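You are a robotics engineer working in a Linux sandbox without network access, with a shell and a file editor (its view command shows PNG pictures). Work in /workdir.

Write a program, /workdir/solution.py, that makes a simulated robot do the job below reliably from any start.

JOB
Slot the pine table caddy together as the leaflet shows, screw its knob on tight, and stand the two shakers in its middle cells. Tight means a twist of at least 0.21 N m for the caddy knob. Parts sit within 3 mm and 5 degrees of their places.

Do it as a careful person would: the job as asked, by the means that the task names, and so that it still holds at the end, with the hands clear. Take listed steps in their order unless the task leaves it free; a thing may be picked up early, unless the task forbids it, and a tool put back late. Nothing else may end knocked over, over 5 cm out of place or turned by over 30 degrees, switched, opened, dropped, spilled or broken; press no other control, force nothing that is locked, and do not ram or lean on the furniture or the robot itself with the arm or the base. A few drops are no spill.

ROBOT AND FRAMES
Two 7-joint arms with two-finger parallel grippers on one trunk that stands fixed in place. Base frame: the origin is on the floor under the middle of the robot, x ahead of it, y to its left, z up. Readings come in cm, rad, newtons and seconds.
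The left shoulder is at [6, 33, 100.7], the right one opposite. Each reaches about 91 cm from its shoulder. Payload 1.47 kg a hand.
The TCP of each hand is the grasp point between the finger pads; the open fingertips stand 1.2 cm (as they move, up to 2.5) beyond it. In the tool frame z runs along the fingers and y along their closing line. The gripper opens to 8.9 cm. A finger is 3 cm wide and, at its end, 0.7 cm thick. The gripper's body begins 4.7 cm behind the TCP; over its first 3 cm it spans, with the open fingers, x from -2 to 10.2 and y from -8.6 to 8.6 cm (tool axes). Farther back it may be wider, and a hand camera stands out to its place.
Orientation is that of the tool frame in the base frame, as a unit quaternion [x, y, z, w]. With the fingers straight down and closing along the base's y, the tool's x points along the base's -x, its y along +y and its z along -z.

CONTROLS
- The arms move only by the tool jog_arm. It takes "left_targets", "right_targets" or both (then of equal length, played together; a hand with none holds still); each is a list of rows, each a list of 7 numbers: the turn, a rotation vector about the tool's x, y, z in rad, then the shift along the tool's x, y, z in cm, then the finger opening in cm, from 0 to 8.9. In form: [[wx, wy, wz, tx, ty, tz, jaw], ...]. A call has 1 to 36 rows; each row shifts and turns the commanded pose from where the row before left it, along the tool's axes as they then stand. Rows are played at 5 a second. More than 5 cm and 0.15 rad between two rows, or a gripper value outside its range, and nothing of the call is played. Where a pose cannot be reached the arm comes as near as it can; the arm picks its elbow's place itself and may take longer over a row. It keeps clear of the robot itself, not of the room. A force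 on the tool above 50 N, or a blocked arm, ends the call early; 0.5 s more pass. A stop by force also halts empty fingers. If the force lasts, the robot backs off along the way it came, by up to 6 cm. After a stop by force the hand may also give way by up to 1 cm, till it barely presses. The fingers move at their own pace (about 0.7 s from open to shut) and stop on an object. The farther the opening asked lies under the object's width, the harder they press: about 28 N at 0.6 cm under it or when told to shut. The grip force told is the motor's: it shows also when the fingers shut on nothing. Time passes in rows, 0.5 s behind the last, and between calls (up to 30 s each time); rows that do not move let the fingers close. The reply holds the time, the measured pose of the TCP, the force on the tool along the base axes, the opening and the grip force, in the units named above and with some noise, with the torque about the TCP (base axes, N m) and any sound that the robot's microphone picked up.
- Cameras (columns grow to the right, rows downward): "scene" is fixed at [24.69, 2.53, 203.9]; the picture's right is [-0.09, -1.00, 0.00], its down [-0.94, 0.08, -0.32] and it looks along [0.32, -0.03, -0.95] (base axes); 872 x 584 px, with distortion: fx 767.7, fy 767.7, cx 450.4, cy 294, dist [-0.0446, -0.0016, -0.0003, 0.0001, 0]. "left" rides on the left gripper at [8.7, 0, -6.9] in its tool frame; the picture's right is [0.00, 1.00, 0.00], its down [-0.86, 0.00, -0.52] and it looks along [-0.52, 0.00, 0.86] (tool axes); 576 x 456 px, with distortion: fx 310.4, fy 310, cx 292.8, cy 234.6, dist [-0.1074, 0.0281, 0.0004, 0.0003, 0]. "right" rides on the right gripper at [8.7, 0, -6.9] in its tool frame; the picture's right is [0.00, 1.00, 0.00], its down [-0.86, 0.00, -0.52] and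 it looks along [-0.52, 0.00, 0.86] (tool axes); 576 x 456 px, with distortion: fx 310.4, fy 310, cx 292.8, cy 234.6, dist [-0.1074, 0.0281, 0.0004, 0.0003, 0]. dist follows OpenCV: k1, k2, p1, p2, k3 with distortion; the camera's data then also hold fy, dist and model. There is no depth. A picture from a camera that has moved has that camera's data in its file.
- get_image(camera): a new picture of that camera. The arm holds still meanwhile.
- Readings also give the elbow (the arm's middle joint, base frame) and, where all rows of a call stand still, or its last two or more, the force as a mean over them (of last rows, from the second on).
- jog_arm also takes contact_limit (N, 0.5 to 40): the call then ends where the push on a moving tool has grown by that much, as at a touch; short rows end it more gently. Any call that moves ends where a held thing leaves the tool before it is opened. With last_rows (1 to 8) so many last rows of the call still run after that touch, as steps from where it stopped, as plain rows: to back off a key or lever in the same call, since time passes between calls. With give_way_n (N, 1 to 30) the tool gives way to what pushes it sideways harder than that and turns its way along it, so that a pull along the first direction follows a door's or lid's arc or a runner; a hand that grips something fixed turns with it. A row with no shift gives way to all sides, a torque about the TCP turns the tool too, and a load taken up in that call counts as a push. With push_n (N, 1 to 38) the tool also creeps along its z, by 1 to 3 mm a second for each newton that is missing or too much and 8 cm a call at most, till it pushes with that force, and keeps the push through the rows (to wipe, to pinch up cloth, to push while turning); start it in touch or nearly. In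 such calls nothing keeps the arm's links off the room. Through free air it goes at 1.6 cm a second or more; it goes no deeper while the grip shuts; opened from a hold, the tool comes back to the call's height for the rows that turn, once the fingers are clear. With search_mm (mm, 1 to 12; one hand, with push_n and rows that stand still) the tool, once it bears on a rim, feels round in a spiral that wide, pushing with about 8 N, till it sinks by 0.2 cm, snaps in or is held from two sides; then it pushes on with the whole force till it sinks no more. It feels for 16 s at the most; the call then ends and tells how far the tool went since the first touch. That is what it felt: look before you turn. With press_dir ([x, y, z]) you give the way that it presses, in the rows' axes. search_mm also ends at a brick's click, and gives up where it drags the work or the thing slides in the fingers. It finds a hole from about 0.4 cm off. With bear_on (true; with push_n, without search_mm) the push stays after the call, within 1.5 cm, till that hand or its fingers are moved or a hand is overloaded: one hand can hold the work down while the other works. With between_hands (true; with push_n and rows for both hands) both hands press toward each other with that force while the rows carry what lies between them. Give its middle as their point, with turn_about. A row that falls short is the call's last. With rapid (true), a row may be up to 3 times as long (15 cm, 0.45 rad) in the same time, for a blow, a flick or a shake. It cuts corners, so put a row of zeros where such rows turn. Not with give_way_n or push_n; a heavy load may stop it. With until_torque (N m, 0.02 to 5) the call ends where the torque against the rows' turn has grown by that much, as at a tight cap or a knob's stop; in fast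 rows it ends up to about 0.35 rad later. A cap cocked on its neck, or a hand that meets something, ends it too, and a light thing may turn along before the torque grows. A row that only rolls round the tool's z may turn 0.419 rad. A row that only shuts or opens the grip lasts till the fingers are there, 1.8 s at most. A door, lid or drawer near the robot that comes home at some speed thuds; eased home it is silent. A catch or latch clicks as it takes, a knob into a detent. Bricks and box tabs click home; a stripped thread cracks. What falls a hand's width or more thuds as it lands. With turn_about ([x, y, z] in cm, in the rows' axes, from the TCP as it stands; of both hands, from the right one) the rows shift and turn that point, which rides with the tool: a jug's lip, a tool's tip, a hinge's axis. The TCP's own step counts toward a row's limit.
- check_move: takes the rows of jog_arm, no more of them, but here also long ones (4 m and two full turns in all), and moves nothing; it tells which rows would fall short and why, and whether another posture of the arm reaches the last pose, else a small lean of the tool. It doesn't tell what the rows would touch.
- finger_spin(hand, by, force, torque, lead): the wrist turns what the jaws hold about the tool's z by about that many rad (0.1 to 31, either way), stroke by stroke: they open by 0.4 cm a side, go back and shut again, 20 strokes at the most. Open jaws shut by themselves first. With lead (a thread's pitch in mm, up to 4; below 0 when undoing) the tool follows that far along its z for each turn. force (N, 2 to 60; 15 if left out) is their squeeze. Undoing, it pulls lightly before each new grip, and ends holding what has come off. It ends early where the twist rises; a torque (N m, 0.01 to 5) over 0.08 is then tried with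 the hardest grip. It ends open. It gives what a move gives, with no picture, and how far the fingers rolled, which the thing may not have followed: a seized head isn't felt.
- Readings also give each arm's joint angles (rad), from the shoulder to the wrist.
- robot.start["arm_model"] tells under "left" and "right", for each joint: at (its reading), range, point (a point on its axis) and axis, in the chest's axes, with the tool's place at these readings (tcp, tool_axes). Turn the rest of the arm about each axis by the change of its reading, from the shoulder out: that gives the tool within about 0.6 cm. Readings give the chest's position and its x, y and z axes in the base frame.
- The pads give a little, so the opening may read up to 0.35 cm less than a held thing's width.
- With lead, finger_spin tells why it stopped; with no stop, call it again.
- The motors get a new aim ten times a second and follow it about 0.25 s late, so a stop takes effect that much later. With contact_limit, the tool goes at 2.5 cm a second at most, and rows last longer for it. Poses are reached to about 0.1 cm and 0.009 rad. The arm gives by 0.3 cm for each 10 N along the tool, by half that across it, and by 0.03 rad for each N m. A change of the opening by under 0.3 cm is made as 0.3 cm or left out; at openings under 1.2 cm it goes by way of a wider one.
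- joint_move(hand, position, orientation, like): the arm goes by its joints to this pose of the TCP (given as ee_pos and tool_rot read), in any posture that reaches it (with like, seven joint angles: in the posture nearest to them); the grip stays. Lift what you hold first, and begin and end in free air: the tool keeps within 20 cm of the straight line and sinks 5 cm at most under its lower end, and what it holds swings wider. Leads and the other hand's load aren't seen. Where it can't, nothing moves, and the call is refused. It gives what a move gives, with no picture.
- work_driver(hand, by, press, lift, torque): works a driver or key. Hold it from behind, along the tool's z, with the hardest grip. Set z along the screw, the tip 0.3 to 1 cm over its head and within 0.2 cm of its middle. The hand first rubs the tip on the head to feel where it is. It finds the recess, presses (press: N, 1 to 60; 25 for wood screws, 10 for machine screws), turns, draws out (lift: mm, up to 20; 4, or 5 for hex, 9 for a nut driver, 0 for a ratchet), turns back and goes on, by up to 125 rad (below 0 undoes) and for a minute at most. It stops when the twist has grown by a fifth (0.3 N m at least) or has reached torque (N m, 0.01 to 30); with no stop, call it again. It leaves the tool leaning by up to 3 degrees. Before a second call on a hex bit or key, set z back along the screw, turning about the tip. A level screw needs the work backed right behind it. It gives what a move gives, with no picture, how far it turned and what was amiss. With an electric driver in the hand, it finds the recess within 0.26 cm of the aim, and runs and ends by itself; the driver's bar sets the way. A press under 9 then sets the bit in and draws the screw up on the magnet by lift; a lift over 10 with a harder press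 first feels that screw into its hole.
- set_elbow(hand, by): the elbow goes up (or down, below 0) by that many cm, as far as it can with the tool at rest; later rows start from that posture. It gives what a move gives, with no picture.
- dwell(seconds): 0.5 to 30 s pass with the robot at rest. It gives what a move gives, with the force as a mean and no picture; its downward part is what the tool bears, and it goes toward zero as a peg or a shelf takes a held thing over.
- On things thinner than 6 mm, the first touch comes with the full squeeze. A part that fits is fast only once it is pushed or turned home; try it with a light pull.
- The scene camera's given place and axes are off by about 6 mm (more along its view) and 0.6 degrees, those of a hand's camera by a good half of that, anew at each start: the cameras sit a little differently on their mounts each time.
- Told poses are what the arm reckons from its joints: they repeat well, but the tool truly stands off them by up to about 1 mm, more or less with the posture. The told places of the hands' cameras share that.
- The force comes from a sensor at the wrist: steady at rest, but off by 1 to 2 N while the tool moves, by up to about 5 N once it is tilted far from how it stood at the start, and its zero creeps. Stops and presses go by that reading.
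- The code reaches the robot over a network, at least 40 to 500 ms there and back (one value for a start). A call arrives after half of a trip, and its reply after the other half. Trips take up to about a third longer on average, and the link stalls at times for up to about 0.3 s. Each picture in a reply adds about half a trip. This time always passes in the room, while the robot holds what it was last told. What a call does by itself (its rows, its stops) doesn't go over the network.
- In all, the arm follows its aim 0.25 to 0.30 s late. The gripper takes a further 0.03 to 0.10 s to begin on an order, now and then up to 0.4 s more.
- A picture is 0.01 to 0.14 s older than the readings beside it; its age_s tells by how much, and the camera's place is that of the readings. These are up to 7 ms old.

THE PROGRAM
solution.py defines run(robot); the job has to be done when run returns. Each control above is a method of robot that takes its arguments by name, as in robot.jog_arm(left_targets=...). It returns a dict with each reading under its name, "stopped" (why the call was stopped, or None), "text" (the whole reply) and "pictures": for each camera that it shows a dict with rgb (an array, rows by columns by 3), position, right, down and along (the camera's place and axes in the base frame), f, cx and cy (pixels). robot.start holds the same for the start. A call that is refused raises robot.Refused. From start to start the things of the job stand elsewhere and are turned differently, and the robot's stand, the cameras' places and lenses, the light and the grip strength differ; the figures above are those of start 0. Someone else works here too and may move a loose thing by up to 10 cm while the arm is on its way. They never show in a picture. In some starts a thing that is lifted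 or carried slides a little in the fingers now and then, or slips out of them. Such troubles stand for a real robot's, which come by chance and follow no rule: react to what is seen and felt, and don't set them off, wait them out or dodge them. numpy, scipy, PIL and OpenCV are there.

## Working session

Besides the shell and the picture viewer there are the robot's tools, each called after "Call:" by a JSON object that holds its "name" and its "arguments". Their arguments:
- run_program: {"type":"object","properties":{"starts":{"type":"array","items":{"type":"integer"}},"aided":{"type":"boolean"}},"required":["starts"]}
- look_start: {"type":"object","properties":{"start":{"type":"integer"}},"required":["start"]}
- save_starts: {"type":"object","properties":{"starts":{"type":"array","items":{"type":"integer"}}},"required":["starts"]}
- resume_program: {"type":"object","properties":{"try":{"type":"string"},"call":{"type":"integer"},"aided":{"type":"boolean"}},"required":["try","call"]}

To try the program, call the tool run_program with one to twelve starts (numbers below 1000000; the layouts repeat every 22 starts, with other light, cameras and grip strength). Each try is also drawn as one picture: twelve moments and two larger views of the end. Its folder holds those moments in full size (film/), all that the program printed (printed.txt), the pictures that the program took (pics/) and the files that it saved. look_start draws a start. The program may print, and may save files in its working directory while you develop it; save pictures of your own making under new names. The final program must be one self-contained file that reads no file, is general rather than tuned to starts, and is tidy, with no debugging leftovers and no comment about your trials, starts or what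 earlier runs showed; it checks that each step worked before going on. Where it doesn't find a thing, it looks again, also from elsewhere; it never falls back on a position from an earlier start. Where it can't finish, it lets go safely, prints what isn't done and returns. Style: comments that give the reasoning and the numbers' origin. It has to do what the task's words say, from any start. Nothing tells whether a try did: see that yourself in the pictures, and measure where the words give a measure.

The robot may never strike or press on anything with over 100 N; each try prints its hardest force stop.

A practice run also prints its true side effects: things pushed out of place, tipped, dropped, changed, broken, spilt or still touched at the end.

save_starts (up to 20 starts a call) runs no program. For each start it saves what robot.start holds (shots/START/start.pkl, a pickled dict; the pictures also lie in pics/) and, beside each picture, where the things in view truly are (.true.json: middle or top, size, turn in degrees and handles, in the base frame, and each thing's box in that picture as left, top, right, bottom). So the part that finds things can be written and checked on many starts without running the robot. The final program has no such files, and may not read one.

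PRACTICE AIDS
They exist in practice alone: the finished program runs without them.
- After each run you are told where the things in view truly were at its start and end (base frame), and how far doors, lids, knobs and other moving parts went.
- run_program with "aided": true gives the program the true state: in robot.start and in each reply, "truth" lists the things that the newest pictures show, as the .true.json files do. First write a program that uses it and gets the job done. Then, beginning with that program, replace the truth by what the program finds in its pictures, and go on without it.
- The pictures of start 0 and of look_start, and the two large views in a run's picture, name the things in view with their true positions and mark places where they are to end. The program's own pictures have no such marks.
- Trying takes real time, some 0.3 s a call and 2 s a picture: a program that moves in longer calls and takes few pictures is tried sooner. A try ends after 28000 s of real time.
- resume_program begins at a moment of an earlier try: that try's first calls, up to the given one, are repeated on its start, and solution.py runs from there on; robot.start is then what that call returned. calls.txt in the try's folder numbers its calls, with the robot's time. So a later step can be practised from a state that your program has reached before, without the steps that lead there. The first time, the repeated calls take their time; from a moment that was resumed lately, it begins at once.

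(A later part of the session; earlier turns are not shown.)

```bash
cd /workdir; cat src/00_head.py src/10_geometry.py src/20_parts.py
```

```text
"""Slots the pine table caddy together, screws its knob tight and stands the shakers in it.

The hand cameras find the parts by matching measured 3-D shapes to the edges and colours in
their pictures. For each part the program picks the arm and grip that suit both where it is and
where it goes, lines it up while the other hand's camera watches from the side, lowers it by
feel, and measures in fresh pictures that it sits in its place. After a slip or a surprise it
looks over the table again and repeats the step. Lengths are in cm, angles in rad.
"""
import collections
import contextlib
import functools
import itertools

import cv2
import numpy as np
from scipy.spatial import cKDTree
from scipy.spatial.distance import cdist
from scipy.spatial.transform import Rotation

EX, EY, EZ = np.eye(3)
DEG = np.pi / 180
norm = np.linalg.norm


class Trouble(Exception):
    """A step did not work out; the text says what was seen or felt."""


# ---------------------------------------------------------------- poses

def vec(*v):
    return np.array(v, float)


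def unit(v):
    return v / np.maximum(norm(v, axis=-1, keepdims=True), 1e-12)


def rot(w):
    """Rotation matrix of a rotation vector."""
    return cv2.Rodrigues(np.array(w, float))[0]


def rotvec(R):
    return Rotation.from_matrix(R).as_rotvec()


def spin(yaw):
    return rot(EZ * yaw)


def wrap(angle, period=2 * np.pi):
    return (angle + period / 2) % period - period / 2


def dot(a, b):
    return (a * b).sum(-1)


def square_to(v, axis):
    """The direction of the part of v that is square to an axis."""
    return unit(v - axis * dot(v, axis)[..., None])


def heading(v):
    return np.arctan2(v[..., 1], v[..., 0])


def angle_about(axis, a, b):
    return np.arctan2(dot(axis, np.cross(a, b)), dot(a, b))


def angle_between(a, b):
    return np.arctan2(norm(np.cross(a, b)), np.dot(a, b))


def swing(a, b):
    """The smallest rotation that takes direction a to direction b."""
    return rot(unit(np.cross(a, b)) * angle_between(a, b))


def tool_axes(yaw, tilt=0.0):
    """Fingers down, camera toward `yaw`, then the fingers swung by `tilt` toward `yaw`."""
    return spin(yaw) @ rot(-EY * tilt) @ np.diag([1.0, -1.0, -1.0])


class Frame:
    """A rigid pose, given in its parent's axes (the base frame if it has none)."""

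    pivot = np.zeros(3)     # the point, in its own axes, about which it is turned

    def __init__(self, t=(0, 0, 0), R=np.eye(3), parent=None):
        self.t, self.R, self.parent = np.array(t, float), np.array(R, float), parent

    def __matmul__(self, other):
        return Frame(self.t + self.R @ other.t, self.R @ other.R)

    def inverse(self):
        return Frame(-self.R.T @ self.t, self.R.T)

    def world(self):
        return self.parent.world() @ self if self.parent else Frame(self.t, self.R)

    def chain(self):
        return [self] + (self.parent.chain() if self.parent else [])

    def put(self, pose, parent=None):
        """Take the given base-frame pose, and from now on ride with `parent`."""
        own = parent.world().inverse() @ pose if parent else pose
        self.t, self.R, self.parent = own.t.copy(), own.R.copy(), parent

    def nudge(self, d):
        """Shift by d[:3] and turn by d[3:], both in the frame's own axes."""
        pivot = self.out(self.pivot + d[:3])
        self.R = self.R @ rot(d[3:])
        self.t = pivot - self.R @ self.pivot

    def moved(self, d):
        return Frame(self.t + d, self.R)

    def toward(self, other, s):
        """The pose a share s of the way to the other."""
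        return Frame(self.t + s * (other.t - self.t), self.R @ rot(s * rotvec(self.R.T @ other.R)))

    def apart(self, other):
        """Distance and angle to another pose."""
        cosine = (np.trace(self.R.T @ other.R) - 1) / 2
        return norm(other.t - self.t), np.arccos(np.clip(cosine, -1, 1))

    def offset_from(self, other):
        """The nudge that takes the other pose to this one."""
        return np.r_[other.into(self.out(self.pivot)) - self.pivot, rotvec(other.R.T @ self.R)]

    def out(self, p):
        return np.asarray(p) @ self.R.T + self.t

    def into(self, p):
        return (np.asarray(p) - self.t) @ self.R

    def carry(self, balls):
        """Balls (x, y, z, radius) given in this frame, in the parent's axes."""
        return np.c_[self.out(balls[:, :3]), balls[:, 3]]


def stack(poses):
    """Many poses as one Frame of arrays, for reckoning with all of them at once."""
    return Frame([p.t for p in poses], [p.R for p in poses])


# ---------------------------------------------------------------- shapes

def rectangle(x0, x1, y0, y1):
    return [(x0, y0), (x1, y0), (x1, y1), (x0, y1)]


def circle(n):
    """Points all round the unit circle."""
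    angles = np.arange(n) * 2 * np.pi / n
    return np.c_[np.cos(angles), np.sin(angles)]


def along_line(a, b, spacing, trim=0.0):
    """Evenly spread points from a to b, kept `trim` from the ends, and their direction."""
    length = norm(b - a)
    n = max(1, int(round((length - 2 * trim) / spacing)))
    s = (np.arange(n) + 0.5) / n * max(length - 2 * trim, 0) + min(trim, length / 2)
    d = (b - a) / length
    return a + s[:, None] * d, np.tile(d, (n, 1))


def box_distance(box, points):
    """Distance to a thing's bounding box, below zero inside."""
    d = np.maximum(box.low - points, points - box.high)
    return norm(np.maximum(d, 0), axis=-1) + np.minimum(d.max(-1), 0)


class Prism:
    """An outline drawn out from `lo` to `hi` along one axis.

    `pieces` are convex outlines that together fill it; they give the solid. `holes` are
    outlines cut into the `hi` face.
    """

    def __init__(self, outline, axis, lo, hi, pieces=None, holes=()):
        self.axis, lines = axis, []
        for loop, levels in [(outline, (lo, hi))] + [(h, (hi,)) for h in holes]:
            for a, b in zip(loop, loop[1:] + loop[:1]):
                lines += [(self._point(a, w), self._point(b, w)) for w in levels]
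                if len(levels) == 2:
                    lines.append((self._point(a, lo), self._point(a, hi)))
        # Short edges get closer samples: notches alone fix a board along its length.
        samples = [along_line(a, b, 0.2 if norm(b - a) < 3.5 else 0.5, 0.12)
                   for a, b in lines]
        self.points, self.tangents = (np.vstack(s) for s in zip(*samples))
        self.solids = [self._planes(np.array(p, float), lo, hi) for p in pieces or [outline]]
        corners = np.array([self._point(p, w) for p in outline for w in (lo, hi)])
        self.low, self.high = corners.min(0), corners.max(0)
        _, kept = np.unique(np.rint(self.points / 0.8), axis=0, return_index=True)
        self.balls = np.c_[self.points[kept], np.zeros(len(kept))]

    def _point(self, p, w):
        return np.insert(np.array(p, float), self.axis, w)

    def _planes(self, loop, lo, hi):
        side = np.roll(loop, -1, 0) - loop
        normal = unit(side[:, ::-1] * [1, -1])
        normal *= np.sign(((loop - loop.mean(0)) * normal).sum(1))[:, None]
        up = np.eye(3)[self.axis]
        return (np.vstack([np.insert(normal, self.axis, 0, axis=1), up, -up]),
                np.r_[(normal * loop).sum(1), hi, -lo])

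    def edges(self, _eye):
        return self.points, self.tangents

    def hides(self, eye, points):
        """Whether the solid lies between the eye and each point."""
        hidden = np.zeros(len(points), bool)
        for normals, offsets in self.solids:
            # The solid is shrunk by 0.15 mm so that it doesn't hide its own edges.
            room = offsets - 0.015 - normals @ eye
            rate = (points - eye) @ normals.T
            s = room / np.where(np.abs(rate) < 1e-9, 1e-9, rate)
            enter = np.where(rate <= -1e-9, s, 0).max(1)
            leave = np.where(rate > -1e-9, s, 1).min(1)
            hidden |= enter < leave
        return hidden

    def distance(self, points):
        return box_distance(self, points)


def block(x0, x1, y0, y1, z0, z1):
    return Prism(rectangle(x0, x1, y0, y1), 2, z0, z1)


class Turned:
    """A body of revolution about z: (height, radius) pairs, and rings that show as edges."""

    def __init__(self, profile, rings=()):
        self.h, self.r = np.array(profile, float).T
        self.rings = rings
        self.low = vec(-self.r.max(), -self.r.max(), self.h[0])
        self.high = vec(self.r.max(), self.r.max(), self.h[-1])
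        h = np.linspace(self.h[0] + 0.6 * self.r[0], self.h[-1] - 0.6 * self.r[-1], 8)
        self.balls = np.c_[0 * h, 0 * h, h, self.radius(h)]

    def radius(self, h):
        return np.interp(h, self.h, self.r)

    def band(self, h0, h1):
        """Points all round between two heights, with their outward directions."""
        h = np.repeat(np.linspace(h0, h1, 5), 16)
        out = np.tile(np.c_[circle(16), np.zeros(16)], (5, 1))
        slope = (self.radius(h + 0.04) - self.radius(h - 0.04)) / 0.08
        return (out * self.radius(h)[:, None] + EZ * h[:, None], unit(out - EZ * slope[:, None]))

    def edges(self, eye):
        points, tangents = [np.zeros((0, 3))], [np.zeros((0, 3))]
        slopes = np.diff(self.r) / np.diff(self.h)
        bends = [(h, r, below, above) for h, r, below, above
                 in zip(self.h[1:], self.r[1:], slopes, slopes[1:]) if below > above + 0.1]
        for h, r, *sides in [*self.rings, *(b for b in bends if b[:2] not in self.rings)]:
            ring = circle(max(10, int(r * 28)))
            if sides:   # a bend shows as an outline where one of its sides faces away
                below, above = (ring @ eye[:2] > r + slope * (eye[2] - h) for slope in sides)
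                ring = ring[below != above]
            points.append(np.c_[r * ring, np.full(len(ring), h)])
            tangents.append(np.c_[-ring[:, 1], ring[:, 0], np.zeros(len(ring))])
        # Between the bends, the outline is where the line of sight grazes the surface.
        h = np.arange(self.h[0] + 0.1, self.h[-1], 0.2)
        r, slope = self.radius(h), (self.radius(h + 0.04) - self.radius(h - 0.04)) / 0.08
        c = (r + slope * (eye[2] - h)) / max(np.hypot(*eye[:2]), 1e-6)
        h, r, slope, c = (v[np.abs(c) < 0.95] for v in (h, r, slope, c))
        for side in (1, -1):
            a = heading(eye) + side * np.arccos(c)
            p = np.c_[r * np.cos(a), r * np.sin(a), h]
            points.append(p)
            tangents.append(unit(np.cross(np.c_[np.cos(a), np.sin(a), -slope], p - eye)))
        return np.vstack(points), np.vstack(tangents)

    def hides(self, eye, points):
        # Test each ray where it is nearest to the axis, and in slices along the axis.
        d = points - eye
        levels = np.linspace(self.h[0] + 0.05, self.h[-1] - 0.05, 24)
        nearest = -(d[:, :2] @ eye[:2]) / np.maximum((d[:, :2] ** 2).sum(1), 1e-9)
        s = np.c_[nearest, (levels - eye[2]) / np.where(np.abs(d[:, 2:]) < 1e-6, 1e-6, d[:, 2:])]
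        p = eye + np.clip(s, 0, 1)[..., None] * d[:, None]
        return (self.distance(p) < -0.04).any(1)

    def distance(self, points):
        h = points[..., 2]
        side = np.hypot(points[..., 0], points[..., 1]) - self.radius(h)
        end = np.maximum(self.h[0] - h, h - self.h[-1])
        return (np.hypot(np.maximum(side, 0), np.maximum(end, 0))
                + np.minimum(np.maximum(side, end), 0))


class Body(Frame):
    """A thing in the room: its shapes and where it is believed to be."""

    def __init__(self, name, shapes, t=(0, 0, 0), R=np.eye(3), parent=None, patches=()):
        super().__init__(t, R, parent)
        self.name, self.shapes = name, shapes
        self.patches = patches      # (colour, points, normals) on its surface
        self.low = np.min([s.low for s in shapes], 0)
        self.high = np.max([s.high for s in shapes], 0)
        self.pivot = (shapes[0].low + shapes[0].high) / 2
        self.balls = np.vstack([s.balls for s in shapes])   # its rough form, for keeping clear
        self.home = None            # where it belongs in the thing that it rides with
        self.play = np.zeros(6)     # how far it can move about there
        self.tipped = False         # whether it may rest at a slant

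    def middle(self):
        return self.world().out(self.pivot)

    def top(self):
        return (self.world().carry(self.balls) @ vec(0, 0, 1, 1)).max()

    def edges(self, eye):
        """Points on its edges and outlines, with their directions, in the base frame."""
        pose = self.world()
        points, tangents = map(np.vstack, zip(*(s.edges(pose.into(eye)) for s in self.shapes)))
        return pose.out(points), tangents @ pose.R.T

    def hides(self, eye, points):
        pose = self.world()
        eye, points = pose.into(eye), pose.into(points)
        # Only rays that pass through the bounding box need the exact test.
        d = points - eye
        d = np.where(np.abs(d) < 1e-9, 1e-9, d)
        a, b = (self.low - eye) / d, (self.high - eye) / d
        near = np.maximum(np.minimum(a, b).max(1), 0) < np.minimum(np.maximum(a, b).min(1), 1)
        hidden = np.zeros(len(points), bool)
        if near.any():
            hidden[near] = np.any([s.hides(eye, points[near]) for s in self.shapes], 0)
        return hidden

    def distance(self, points):
        """Distance to the body; beyond 8 cm only that to its bounding box."""
        points = self.world().into(points)
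        distance = box_distance(self, points)
        near = distance < 8
        if near.any():
            distance[near] = np.min([s.distance(points[near]) for s in self.shapes], 0)
        return distance


# ---------------------------------------------------------------- the kit, measured (cm)

FLOOR_THICK, POST_TOP = 1.4, 10.1
RAIL_AT = 6.8                       # side rails' distance from the floor's long axis
CROSS_AT = (-10.2, -3.4, 3.4, 10.2)  # cross boards' places along that axis
NOTCH, CHAMFER, TAB = 0.95, 0.25, 1.0
MAT_THICK = 1.2
SHAKER_HEIGHT = 9.6


def comb(length, notches, width, edge, root, corner):
    """The convex teeth of one notched edge of a board, from height `root` to `edge`."""
    way = np.sign(edge - root)
    ends = [-length / 2] + [x + s * width / 2 for x in notches for s in (-1, 1)] + [length / 2]
    teeth = []
    for a, b in zip(ends[::2], ends[1::2]):
        ca, cb = (corner if abs(x) == length / 2 else CHAMFER for x in (a, b))
        tooth = [(a, root), (a, edge - way * ca), (a + ca, edge),
                 (b - cb, edge), (b, edge - way * cb), (b, root)]
        teeth.append(list(dict.fromkeys(tooth)))
    return teeth


def board_shape(length, thick, lower, upper):
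    """A board on edge (x along it, z up) from the teeth of its lower and upper edges."""
    bottom, top = sum(lower, []), sum(upper, [])
    z0, z1 = bottom[0][1], top[0][1]
    if bottom[0][0] > -length / 2:
        bottom = [(-length / 2, z0)] + bottom + [(length / 2, z0)]
    else:
        bottom = bottom[1:-1]
    deep = [[(x, z + 0.1 * way * (z == root)) for x, z in tooth]
            for teeth, way, root in ((lower, 1, z0), (upper, -1, z1)) for tooth in teeth]
    web = [rectangle(-length / 2, length / 2, z0, z1)]
    return Prism(bottom + top[-2:0:-1], 1, -thick / 2, thick / 2, web + deep)


def tab(x):
    return [(x + dx, z) for dx, z in [(-1.45, TAB), (-1.45, CHAMFER), (CHAMFER - 1.45, 0),
                                      (1.45 - CHAMFER, 0), (1.45, CHAMFER), (1.45, TAB)]]


# Each part's origin is the middle of its underside.
SIDE_RAIL = [board_shape(24, 0.8, [tab(-6.8), tab(6.8)],
                         comb(24, CROSS_AT, NOTCH, 5.6, 3.3, 0.45))]
CROSS_BOARD = [board_shape(17, 0.8, comb(17, (-RAIL_AT, RAIL_AT), NOTCH, 0, 2.3, 0),
                           comb(17, (0,), 1.55, 6.0, 3.0, 0.45))]
MIDDLE_RAIL = [board_shape(24, 1.4, comb(24, CROSS_AT, NOTCH, 0, 3.0, 0),
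                           comb(24, (), 0, 7.2, 5.0, 0.45)),
               Turned([(7.1, 0.0), (7.2, 0.0)], [(7.2, 0.4)])]
FLOOR = [Prism(rectangle(-12, 12, -8.5, 8.5), 2, 0, FLOOR_THICK,
               holes=[rectangle(x - 1.525, x + 1.525, y - NOTCH / 2, y + NOTCH / 2)
                      for x in (-6.8, 6.8) for y in (-RAIL_AT, RAIL_AT)]),
         Turned([(FLOOR_THICK, 0.3), (POST_TOP, 0.3)])]
MAT = [block(-16.5, 16.5, -36, 36, -MAT_THICK, 0)]    # origin in its top
SHAKER = [Turned([(0, 1.83), (0.3, 1.98), (4.9, 1.95), (8.0, 1.7), (9.05, 1.74), (9.6, 1.2)],
                 [(0, 1.83), (7.95, 1.72), (9.05, 1.74), (9.6, 1.2)])]
KNOB = [Turned([(0, 1.17), (1.8, 1.17), (1.81, 0.87), (3.5, 0.78), (4.5, 1.33), (5.8, 1.57),
                (6.7, 1.38), (7.2, 0.87)], [(0, 1.17), (1.8, 1.17), (7.2, 0.87)])]
RACK_BASE = 0.5

# Play as standard deviations (cm, rad): slots are 1.5 to 2 mm wider than the boards.
RACK_PLAY = vec(0.15, 0.05, 0.02, 1 * DEG, 0.1 * DEG, 0.3 * DEG)
JOINT_PLAY = vec(0.04, 0.04, 0.02, 0.7 * DEG, 0.1 * DEG, 0.2 * DEG)


def flat_patch(colour, xs, ys, zs, normal):
    points = np.array(list(itertools.product(xs, ys, zs)), float)
    return colour, points, np.tile(normal, (len(points), 1))


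def new_floor():
    slots = [x + d for x in (-6.8, 6.8) for d in (-0.8, 0, 0.8)]
    return Body("caddy floor", FLOOR, patches=[
        flat_patch("wood", (-11, -4, 4, 11), (-7.8, -3, 3, 7.8), [FLOOR_THICK], EZ),
        flat_patch("dark", slots, (-RAIL_AT, RAIL_AT), [FLOOR_THICK], EZ)])


def new_board(name, shapes):
    length, half, height = shapes[0].high
    xs = [s * x for x in (1.6, 2.4, 4.6, 5.6, 8.0, 9.0) for s in (-1, 1) if x < length - 0.4]
    faces = [flat_patch("wood", xs, [0], [height], EZ)]
    faces += [flat_patch("wood", xs, [s * half], (2, height - 1), s * EY) for s in (-1, 1)]
    points, normals = (np.vstack([face[k] for face in faces]) for k in (1, 2))
    return Body(name, shapes, patches=[("wood", points, normals)])


def new_rack(name, length, width, boards):
    """A rack with its boards, given as (name, shapes, place across the rack)."""
    shapes = [block(-length / 2, length / 2, -width / 2, width / 2, 0, RACK_BASE)]
    for _, board, y in boards:
        for s in (-1, 1):
            rib = y + s * (board[0].high[1] + 0.3)
            shapes.append(block(-length / 2, length / 2, rib - 0.2, rib + 0.2, RACK_BASE, 2.1))
    between = [(a[2] + b[2]) / 2 for a, b in zip(boards, boards[1:])]
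    base = flat_patch("grey", (-4, -2, 0, 2, 4), between, [RACK_BASE], EZ)
    rack = Body(name, shapes, patches=[base])
    parts = [new_board(part, board) for part, board, _ in boards]
    for part, (_, _, y) in zip(parts, boards):
        part.home, part.play = Frame((0, y, RACK_BASE)), RACK_PLAY
        part.put(part.home, rack)
    return rack, parts


def new_shaker():
    """Salt and pepper look the same from above and may go into either cell."""
    lid = flat_patch("grey", (-0.9, 0, 0.9), (-0.2, 0.2), [SHAKER_HEIGHT], EZ)
    cap = (np.vstack(pair) for pair in zip(lid[1:], SHAKER[0].band(8.6, 9.5)))
    return Body("shaker", SHAKER, patches=[("spice", *SHAKER[0].band(1.5, 7)), ("grey", *cap)])


def new_knob():
    return Body("knob", KNOB, patches=[("brass", *KNOB[0].band(0.3, 1.5)),
                                       ("red", *KNOB[0].band(3.8, 6.9))])


OPEN = 8.9


def fingertip(gap):
    """How far the tips stand beyond the TCP: they swing on 5.5 cm links, from 1.2 to 2.5 cm."""
    return np.sqrt(5.5 ** 2 - (gap / 2 - 0.85) ** 2) - 3.0


@functools.lru_cache(None)
def hand_shapes(gap):
    """What a hand hides in pictures (tool frame), a little too large."""
    tip = fingertip(gap)
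    shapes = [block(-3.9, 3.9, -5.2, 5.2, -27, -6.0), block(-2.2, 3.3, -4.3, 4.3, -6, -4.3)]
    for s in (1, -1):
        finger = rectangle(0, 0.9, tip - 4.3, tip + 0.1)
        link = [(0, tip - 2.6), (1.6, tip - 2.6), (5.6 - gap / 2.6, -7), (-gap / 4, -7)]
        shapes += [Prism([(s * (gap / 2 + y), z) for y, z in outline], 0, -half, half)
                   for outline, half in ((finger, 1.6), (link, 1.5))]
    return shapes


# A hand without its fingers, as balls (x, y, z, radius) in its tool frame.
PALM = np.array([*((x, y, -5.7, 1.0) for x in (-1, 2) for y in (-3, -1, 1, 3)),      # front face
                 *((0, y, -6.7, 2.0) for y in (-2, 0, 2)),
                 *((0.3, y, -9, 2.6) for y in (-3.3, 3.3)),
                 *((0, 0, z, 4.3) for z in (-12, -15.5, -19, -22.5)),                # housing
                 *((-4.4, y, z, 1.9) for y in (-1.2, 1.2) for z in (-9.5, -12.5)),   # its side box
                 (9.4, 0, -8.1, 2.4), (6.5, 0, -11, 1.8)])                           # camera


@functools.lru_cache(None)
def hand_balls(gap):
    """The whole hand as balls: palm, fingers and their links."""
    tip, balls = fingertip(gap), list(PALM)
    for s in (1, -1):
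        for back in np.arange(5) * 0.7:
            r = 0.38 + 0.06 * back
            balls += [(x, s * (gap / 2 + r), tip - 0.35 - back, r)
                      for x in np.linspace(r - 1.55, 1.55 - r, 4)]
        for y, back, r in ((1.1, 4.3, 1.1), (1.9, 5.4, 1.4), (2.7, 6.6, 1.5)):
            balls += [(x, s * (gap / 2 + y), tip - back, r) for x in (-0.5, 0.5)]
    return np.array(balls)
```

```bash
cd /workdir; cat src/30_vision.py
```

```text
# ---------------------------------------------------------------- pictures

def sample(image, uv):
    """The image's values at sub-pixel places."""
    flat = uv.reshape(-1, 2).astype(np.float32)
    grid = np.pad(flat, ((0, -len(flat) % 256 + 256), (0, 0))).reshape(-1, 256, 2)
    values = cv2.remap(image, grid, None, cv2.INTER_LINEAR, borderMode=cv2.BORDER_REPLICATE)
    return values.reshape(-1, *image.shape[2:])[:len(flat)].reshape(uv.shape[:-1] + image.shape[2:])


def ramp(x, x0, x1):
    return np.clip((x - x0) / (x1 - x0), 0, 1)


def chroma(rgb):
    """Log ratios red/green and blue/green, which shadows hardly change."""
    log = np.log(cv2.GaussianBlur(rgb.astype(np.float32), (0, 0), 0.8) + 8)
    return log[..., 0] - log[..., 1], log[..., 2] - log[..., 1]


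def white_balance(rgb):
    """Channel gains that bring the green cutting board to its usual colour."""
    u, v = chroma(rgb)
    green = (u < -0.08) & (v < -0.03) & (rgb[..., 1] > 50)
    if green.mean() < 0.02:
        return np.ones(3, np.float32)
    return (vec(125, 155, 132) / np.median(rgb[green], 0)).astype(np.float32)


def classify(rgb):
    """Soft colour classes. Typical (u, v): cutting board (-.21, -.16), pine (.16...6, -.4...-.7),
    brass (.3, -1.35), the knob's wood (.6, -.47), steel, salt and racks (0, 0)."""
    u, v = chroma(rgb)
    bright = cv2.GaussianBlur(rgb.max(2).astype(np.float32), (0, 0), 0.8)
    grey = ramp(u, -0.17, -0.11) * ramp(u - 0.5 * v, 0.32, 0.2)
    return {"green": ramp(u, -0.07, -0.13) * ramp(v, 0.03, -0.03),
            "wood": ramp(u - 0.5 * v, 0.1, 0.25),
            "brass": ramp(-v - 1.2 * u, 0.3, 0.65),
            "red": ramp(u + 0.5 * v, 0.1, 0.26) * ramp(bright, 200, 150),
            "grey": grey,
            "spice": np.maximum(grey, ramp(bright, 110, 70)),
            "dark": ramp(bright, 110, 70)}


class View:
    """A picture with its camera: told pose, then the mount's error, then the arm's."""

    def __init__(self, picture, mount=None, blockers=()):
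        self.rgb = np.asarray(picture["rgb"]).astype(np.float32)
        self.size = vec(self.rgb.shape[1], self.rgb.shape[0])
        self.focal = vec(picture["f"], picture.get("fy", picture["f"]))
        self.centre = vec(picture["cx"], picture["cy"])
        self.dist = np.array(picture.get("dist", np.zeros(5)), float)
        u, _, v = np.linalg.svd(np.array([picture[k] for k in ("right", "down", "along")]).T)
        self.told = Frame(picture["position"], u @ v)
        self.mount, self.slack = mount or Frame(), Frame()
        self.blockers = list(blockers)
        self.gain, self._colours = white_balance(self.rgb), None
        smooth = cv2.GaussianBlur(self.rgb, (0, 0), 0.7)
        self.gx = cv2.Sobel(smooth, cv2.CV_32F, 1, 0, scale=1 / 8)
        self.gy = cv2.Sobel(smooth, cv2.CV_32F, 0, 1, scale=1 / 8)
        self.light = cv2.GaussianBlur(self.rgb.max(2), (0, 0), 4) + 30

    def colours(self):
        """How well each pixel fits each colour, from 0 to 1."""
        if self._colours is None:
            self._colours = classify(self.rgb * self.gain)
        return self._colours

    def camera(self):
        return self.told @ self.mount @ self.slack

    def project(self, points):
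        p = self.camera().into(points)
        z = np.maximum(p[..., 2], 1e-3)
        x, y = np.clip(p[..., 0] / z, -2, 2), np.clip(p[..., 1] / z, -2, 2)
        k1, k2, p1, p2, k3 = self.dist
        r = x * x + y * y
        g = 1 + r * (k1 + r * (k2 + r * k3))
        bent = np.stack([x * g + 2 * p1 * x * y + p2 * (r + 2 * x * x),
                         y * g + p1 * (r + 2 * y * y) + 2 * p2 * x * y], -1)
        return bent * self.focal + self.centre

    def shows(self, points, bodies=(), border=4):
        """Whether each point is in the picture and hidden by no body and no hand."""
        uv = self.project(points)
        seen = ((uv > border) & (uv < self.size - 1 - border)).all(-1)
        seen &= self.camera().into(points)[:, 2] > 2
        for body in [*self.blockers, *bodies]:
            if seen.any():
                seen[seen] = ~body.hides(self.camera().t, points[seen])
        return seen


# ---------------------------------------------------------------- fitting edges

class Edges:
    """The visible edge points of some bodies in one view, and the picture across them."""

    def __init__(self, view, bodies, others, span):
        self.view, self.bodies = view, bodies
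        eye = view.camera().t
        points, tangents = zip(*(body.edges(eye) for body in bodies))
        own = np.vstack([body.world().into(p) for body, p in zip(bodies, points)])
        owner = np.repeat(np.arange(len(bodies)), list(map(len, points)))
        points, tangents = np.vstack(points), np.vstack(tangents)
        uv = view.project(points)
        way = (view.project(points + 0.01 * tangents) - uv) / 0.01
        scale = view.focal[0] / norm(points - eye, axis=1)
        keep = norm(way, axis=1) > 0.3 * scale     # not seen end on
        keep[keep] = view.shows(points[keep], list(dict.fromkeys([*bodies, *others])))
        keep[keep] = self._alone(uv[keep], unit(way[keep]), scale[keep])
        self.own, self.owner = own[keep], owner[keep]
        self.uv, self.tangents = uv[keep], tangents[keep]
        way = unit(way[keep])
        self.normal = way[:, ::-1] * [1, -1]
        self.steps = np.arange(-span, span + 0.1, 0.5)
        self._scan(way)

    @staticmethod
    def _alone(uv, way, scale):
        """Parallel edges 0.6 to 2.5 px apart blur into one and would bias the fit."""
        alone = np.ones(len(uv), bool)
        if len(uv):
            radius = 0.25 * min(scale.max(), 30) + 2.5
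            i, j = cKDTree(uv).query_pairs(radius, output_type="ndarray").T
            d = uv[j] - uv[i]
            across = np.abs(d[:, 0] * way[i, 1] - d[:, 1] * way[i, 0])
            clash = ((np.abs((way[i] * way[j]).sum(1)) > 0.97) & (across > 0.6) & (across < 2.5)
                     & (np.abs((d * way[i]).sum(1)) < 0.26 * scale[i]))
            alone[i[clash]] = alone[j[clash]] = False
        return alone

    def _scan(self, way):
        view, n = self.view, self.normal
        line = self.uv[:, None] + self.steps[:, None] * n[:, None]
        gx, gy = (sum(sample(g, line + s * way[:, None]) for s in (-1, 1)) / 2
                  for g in (view.gx, view.gy))
        across = norm(gx * n[:, None, :1] + gy * n[:, None, 1:], axis=2)
        along = norm(gx * way[:, None, :1] + gy * way[:, None, 1:], axis=2)
        contrast = np.maximum(across - along, 0) / sample(view.light, line)
        # Saturating, so a faint edge of wood on wood counts nearly as much as a bright one.
        self.strength = contrast ** 2 / (contrast ** 2 + 0.03 ** 2)
        a, b, c = across[:, :-2], across[:, 1:-1], across[:, 2:]
        self.peak_strength = np.where((b > a) & (b >= c), self.strength[:, 1:-1], 0)
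        vertex = np.clip((a - c) / np.minimum(a - 2 * b + c, -1e-6), -1, 1)     # of a parabola
        self.peak_at = self.steps[1:-1] + 0.25 * vertex

    def points(self):
        points = np.zeros_like(self.own)
        for i, body in enumerate(self.bodies):
            points[self.owner == i] = body.world().out(self.own[self.owner == i])
        return points

    def shift(self, points):
        """How far each edge point has moved across its edge since the scan (px)."""
        return ((self.view.project(points) - self.uv) * self.normal).sum(1)

    def slopes(self, frames):
        """The shifts, and their derivatives by a nudge of each frame (6 columns a frame)."""
        view, points = self.view, self.points()
        shift = self.shift(points)
        g = np.stack([(self.shift(points + 0.01 * e) - shift) / 0.01 for e in np.eye(3)], 1)
        J = np.zeros((len(points), 6 * len(frames)))
        for k, frame in enumerate(frames):
            if frame is view.slack or frame is view.mount:
                pose, moves = view.camera(), -np.ones(len(points))
            else:
                riders = [i for i, b in enumerate(self.bodies) if frame in b.chain()]
                pose, moves = frame.world(), np.isin(self.owner, riders)
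            if moves.any():
                turn = np.cross(points - pose.out(frame.pivot), g)
                J[:, 6 * k:6 * k + 6] = moves[:, None] * np.c_[g @ pose.R, turn @ pose.R]
        return shift, J

    def match(self, shift, blur):
        """Each point's soft match among the peaks near it: its miss (px) and its weight."""
        miss = self.peak_at - shift[:, None]
        w = self.peak_strength * np.exp(-0.5 * (miss / blur) ** 2)
        total = w.sum(1)
        return (w * miss).sum(1) / (total + 1e-9), total / (total + 0.25)

    def agreement(self):
        """Each point's edge strength where the model puts it, from 0 to 1."""
        miss = self.peak_at - self.shift(self.points())[:, None]
        return (self.peak_strength * np.exp(-0.5 * (miss / 1.0) ** 2)).max(1, initial=0)


def sweep(views, bodies, others, frame, ranges, span=16):
    """Try a grid of nudges of one frame and keep the best; ranges: {axis: (half width, step)}."""
    axes = list(ranges)
    grids = [np.arange(-round(w / s), round(w / s) + 1) * s for w, s in ranges.values()]
    tries = np.array(list(itertools.product(*grids)))
    score = np.zeros(len(tries))
    for view in views:
        edges = Edges(view, bodies, others, span)
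        shift, J = edges.slopes([frame])
        used = np.flatnonzero(np.abs(J).sum(1) > 0)
        if not len(used):
            continue
        used = used[::1 + len(used) // 500]
        ridge = cv2.GaussianBlur(edges.peak_strength[used].astype(np.float32), (13, 1), 2.0)
        ridge = np.pad(ridge, ((0, 0), (1, 1)))
        at = (shift[used] + tries @ J[used][:, axes].T - edges.steps[0]) * 2
        at = np.clip(np.rint(at), 0, ridge.shape[1] - 1).astype(int)
        score += ridge[np.arange(len(used)), at].sum(1)
    d = np.zeros(6)
    d[axes] = tries[np.argmax(score - 1e-6 * np.abs(tries).sum(1))]
    frame.nudge(d)


def fit(views, bodies, others, free, blurs=(2.5, 1.5, 0.8), expected=None):
    """Adjust frames till the bodies' edges lie on the pictures' edges.

    free: {frame: six standard deviations (cm, rad) of its place and turn; 0 holds it}. A frame
    is drawn toward `expected[frame]`, else toward where it stood; a camera's error toward none.
    Returns {body: (mean agreement, number of points seen)}.
    """
    frames = list(free)
    sigma = np.concatenate([free[f] for f in frames] or [[]])
    active = sigma > 0
    cameras = [f for v in views for f in (v.mount, v.slack)]
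    homes = [Frame() if f in cameras else Frame(f.t, f.R) for f in frames]
    homes = [(expected or {}).get(f, h) for f, h in zip(frames, homes)]
    for blur in blurs:
        scans = [Edges(v, bodies, others, 2.5 * blur + 2) for v in views]
        for _ in range(4 if frames else 0):
            off = np.concatenate([f.offset_from(h) for f, h in zip(frames, homes)])
            A, b = np.diag(sigma[active] ** -2.0), -off[active] / sigma[active] ** 2
            for edges in scans:
                shift, J = edges.slopes(frames)
                miss, w = edges.match(shift, blur)
                # Neighbouring points share their errors, so each counts as good to about 1 px.
                J = J[:, active]
                A, b = A + J.T @ (w[:, None] * J), b + J.T @ (w * miss)
            step = np.zeros(len(sigma))
            step[active] = np.linalg.solve(A, b)
            for frame, d in zip(frames, step.reshape(-1, 6)):
                frame.nudge(d)
    owner = np.concatenate([e.owner for e in scans])
    agree = np.concatenate([e.agreement() for e in scans])
    return {body: (agree[owner == i].sum() / max(1, (owner == i).sum()), int((owner == i).sum()))
            for i, body in enumerate(bodies)}


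def colour_match(views, body, others, unseen=0.0):
    """How well the body's colours show where it is believed to be. The worst patch counts most,
    but not alone, since metal takes on the colour of what it mirrors."""
    pose, scores = body.world(), []
    for colour, points, normals in body.patches:
        points, values = pose.out(points), []
        for view in views:
            p = points[(unit(view.camera().t - points) * (normals @ pose.R.T)).sum(1) > 0.35]
            p = p[view.shows(p, [b for b in others if b is not body])]
            values += list(sample(view.colours()[colour], view.project(p)))
        if len(values) >= 4:
            scores.append(np.mean(values))
    return (2 * min(scores) + max(scores)) / 3 if scores else unseen


# ---------------------------------------------------------------- searching the table

class Plan:
    """A view redrawn from straight above, for any height, over the room the arms can reach.
    Edges that known things account for are dimmed, so that what is new stands out."""

    CELL, BINS = 0.2, 12
    X, Y = np.arange(30, 105, CELL), np.arange(-80, 80, CELL)
    MARGIN = 76     # cells; no template reaches farther than 15 cm from its middle

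    def __init__(self, view, known=(), dimmed=0.3):
        self.view, self.eye, self.dimmed = view, view.camera().t, dimmed
        self.levels, self.maps = {}, {}
        edges = [body.edges(self.eye) for body in known] + [np.zeros((2, 0, 3))]
        points, tangents = map(np.vstack, zip(*edges))
        seen = view.shows(points, known)
        self.old = points[seen], tangents[seen]

    def level(self, z):
        """For each cell at this height: its pixel, and whether the picture shows it."""
        if z not in self.levels:
            grid = np.stack(np.broadcast_arrays(self.X[2::5, None], self.Y[None, 2::5], z), -1)
            seen = self.view.shows(grid.reshape(-1, 3), border=0).reshape(grid.shape[:2])
            uv, seen = (cv2.resize(m.astype(np.float32), None, fx=5, fy=5)
                        for m in (self.view.project(grid), seen))
            self.levels[z] = uv, seen > 0.9
        return self.levels[z]

    def warp(self, image, z):
        return cv2.remap(image, self.level(z)[0], None, cv2.INTER_LINEAR)

    def slide(self, points, heights):
        """The points moved along their lines of sight to other heights."""
        ray = points - self.eye
        return self.eye + ray * (heights - self.eye[2]) / ray[..., 2:]

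    def cells(self, z, points, tangents):
        """Where edge points show at a height: the number of their direction, and their cell."""
        flat = self.slide(points, z)
        way = heading(self.slide(points + 0.01 * tangents, z) - flat)
        i, j = (np.clip(np.rint((flat[..., k] - axis[0]) / self.CELL).astype(int), 0, len(axis) - 1)
                for k, axis in enumerate((self.X, self.Y)))
        return np.rint(way * self.BINS / np.pi).astype(int) % self.BINS, i, j

    def explained(self, z):
        """For each direction, the cells in which a known thing has such an edge."""
        points, tangents = self.old
        cells = np.zeros((self.BINS, len(self.X), len(self.Y)), np.uint8)
        for step in (-0.15, 0.15):
            k, i, j = self.cells(z, points + step * tangents, tangents)
            cells[(k + [[-1], [0], [1]]) % self.BINS, i, j] = 1
        return np.array([cv2.dilate(layer, np.ones((5, 5))) for layer in cells]) > 0

    def colour(self, z, name):
        """A colour class, from 0 to 255."""
        if (z, name) not in self.maps:
            values = self.warp(self.view.colours()[name], z)
            self.maps[z, name] = (255 * values * self.level(z)[1]).astype(np.uint8)
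        return self.maps[z, name]

    def edges(self, z):
        """For each direction, the edges that run that way, from 0 to 255."""
        if z not in self.maps:
            image = cv2.GaussianBlur(self.warp(self.view.rgb, z), (0, 0), 0.6)
            light = (self.warp(self.view.light, z) + 1) ** 2
            gy, gx = (cv2.Sobel(image, cv2.CV_32F, *d, scale=1 / 8) for d in ((1, 0), (0, 1)))
            xx, xy, yy = ((a * b) @ np.ones(3, np.float32) / light
                          for a, b in ((gx, gx), (gx, gy), (gy, gy)))
            scale, layers = 255 * self.level(z)[1] / (xx + yy + 0.05 ** 2), []
            for k, old in enumerate(self.explained(z)):
                c, s = (float(f(k * np.pi / self.BINS)) for f in (np.cos, np.sin))
                along = np.maximum(c * c * xx + 2 * c * s * xy + s * s * yy, 0)
                layer = np.maximum(xx + yy - 6 * along, 0) * scale.astype(np.float32)
                layer = cv2.blur(layer, (3, 3))
                layer[old] *= self.dimmed
                layers.append(layer.astype(np.uint8))
            self.maps[z] = np.array(layers)
        return self.maps[z]

    def strength(self, z, points, tangents):
        """How well each set of edge points shows, from 0 to 1."""
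        return self.edges(z)[self.cells(z, points, tangents)].mean(-1) / 255

    def search(self, marks, yaws, count):
        """The best places for a template, as (score, Frame)."""
        m = self.MARGIN
        rows, cols = len(self.X) - m, len(self.Y) - m
        best = best_yaw = np.zeros(((rows - m + 1) // 2, (cols - m + 1) // 2), np.float32)
        for yaw in yaws:
            total, R = np.zeros_like(best), spin(yaw)
            for point, what, weight in marks:
                i, j = np.rint((R @ point)[:2] / self.CELL).astype(int)
                z = round(point[2] * 2) / 2
                layer = (self.colour(z, what) if isinstance(what, str) else
                         self.edges(z)[int(round((what + yaw) * self.BINS / np.pi)) % self.BINS])
                total += np.float32(weight / 255) * layer[m + i:rows + i:2, m + j:cols + j:2]
            best, best_yaw = np.maximum(best, total), np.where(total > best, yaw, best_yaw)
        found = []
        for _ in range(count):
            i, j = np.unravel_index(np.argmax(best), best.shape)
            place = Frame((self.X[m + 2 * i], self.Y[m + 2 * j], 0), spin(best_yaw[i, j]))
            found.append((best[i, j], place))
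            best[max(i - 5, 0):i + 6, max(j - 5, 0):j + 6] = 0
        return found


def template(bodies):
    """How bodies that stand about the origin look from above, as marks (point, what, weight):
    `what` is a colour or an edge's direction. Edges weigh 1 in all, colours 0.4."""
    eye, colours, points, tangents = vec(0, 0, 5000), [], [], []
    for body in bodies:
        pose = body.world()
        for shape in body.shapes:
            p, t = shape.edges(pose.into(eye))
            p, t = pose.out(p), t @ pose.R.T
            keep = (np.abs(t[:, 2]) < 0.8) & ~np.any([b.hides(eye, p) for b in bodies], 0)
            if isinstance(shape, Prism) and abs(pose.R[2]).max() > 0.999:
                keep &= p[:, 2] > p[:, 2].max() - 0.3   # only a face's upper edge always shows
            points.append(p[keep])
            tangents.append(t[keep])
        for colour, p, normals in body.patches:
            p = pose.out(p)[(normals @ pose.R.T)[:, 2] > 0.5]
            p = p[:: 1 + len(p) // 14]
            colours += [(q, colour, 1 / len(p)) for q in p]
    total = sum(weight for _, _, weight in colours)
    points, tangents = np.vstack(points), np.vstack(tangents)
    used = np.random.default_rng(0).permutation(len(points))[:110]
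    return ([(q, colour, 0.4 * weight / total) for q, colour, weight in colours]
            + [(points[i], heading(tangents[i]), 1 / len(used)) for i in used])


def straight_edges(plans, z, heights, allowed):
    """Straight edges in space, 11 cm long, that all plans show at height z: the best first, each
    as a Frame with x along it. An edge from one plan is slid along its lines of sight to suit
    the other plans."""
    xs, found = np.linspace(-5.5, 5.5, 23), []
    pairs = np.array([p for p in itertools.product(heights, heights) if abs(p[0] - p[1]) < 8])
    for own in plans:
        marks = [(vec(x, 0, z), 0.0, 1 / len(xs)) for x in xs]
        for _, place in own.search(marks, np.arange(0, np.pi, 2 * DEG), 80):
            ends = own.slide(place.out([(xs[0], 0, z), (xs[-1], 0, z)]), pairs[..., None])
            middle, span = ends.mean(1), ends[:, 1] - ends[:, 0]
            points = middle[:, None] + xs[:, None] / 11 * span[:, None]
            scores = sum(plan.strength(z, points, span[:, None]) for plan in plans)
            scores = scores * allowed(middle)
            best = np.argmax(scores)
            found.append((scores[best], Frame(middle[best], swing(EX, unit(span[best])))))
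    edges = []
    for score, edge in sorted(found, key=lambda hit: -hit[0]):
        ends = edge.out([-4 * EX, 4 * EX])
        if score and all(np.any(np.abs(e.into(ends)) > (12, 0.6, 1.0)) for e in edges):
            edges.append(edge)
    return edges


def board_along(edge, board, plans, z):
    """The best pose for a board that has this as a long edge of one face, as (score, pose)."""
    shape, (_, half, height) = board.shapes[0], board.high
    face = np.flatnonzero(shape.points[:, 1] > half - 0.01)[::3]
    shifts, best = np.arange(-8, 8.1, 0.3)[:, None] * EX, (-1, None)
    rims = TAB * (board.shapes is SIDE_RAIL), height
    for rim, roll in itertools.product(rims, range(0, 360, 12)):
        plane = edge @ Frame(R=rot(EX * roll * DEG)) @ Frame(-rim * EZ)
        points = plane.out(shape.points[face] * [1, 0, 1] + shifts[:, None])
        facing = np.array([unit(plan.eye - edge.t) @ plane.R[:, 1] for plan in plans])
        weights = np.minimum(np.abs(facing) / 0.4, 1)       # a face seen edge on tells nothing
        scores = sum(w * plan.strength(z, points, shape.tangents[face] @ plane.R.T)
                     for w, plan in zip(weights, plans)) / (weights.sum() + 0.5)
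        if scores.max() > best[0]:
            behind = -np.sign(facing.sum()) * half * EY
            best = scores.max(), plane @ Frame(shifts[np.argmax(scores)] + behind)
    return best
```

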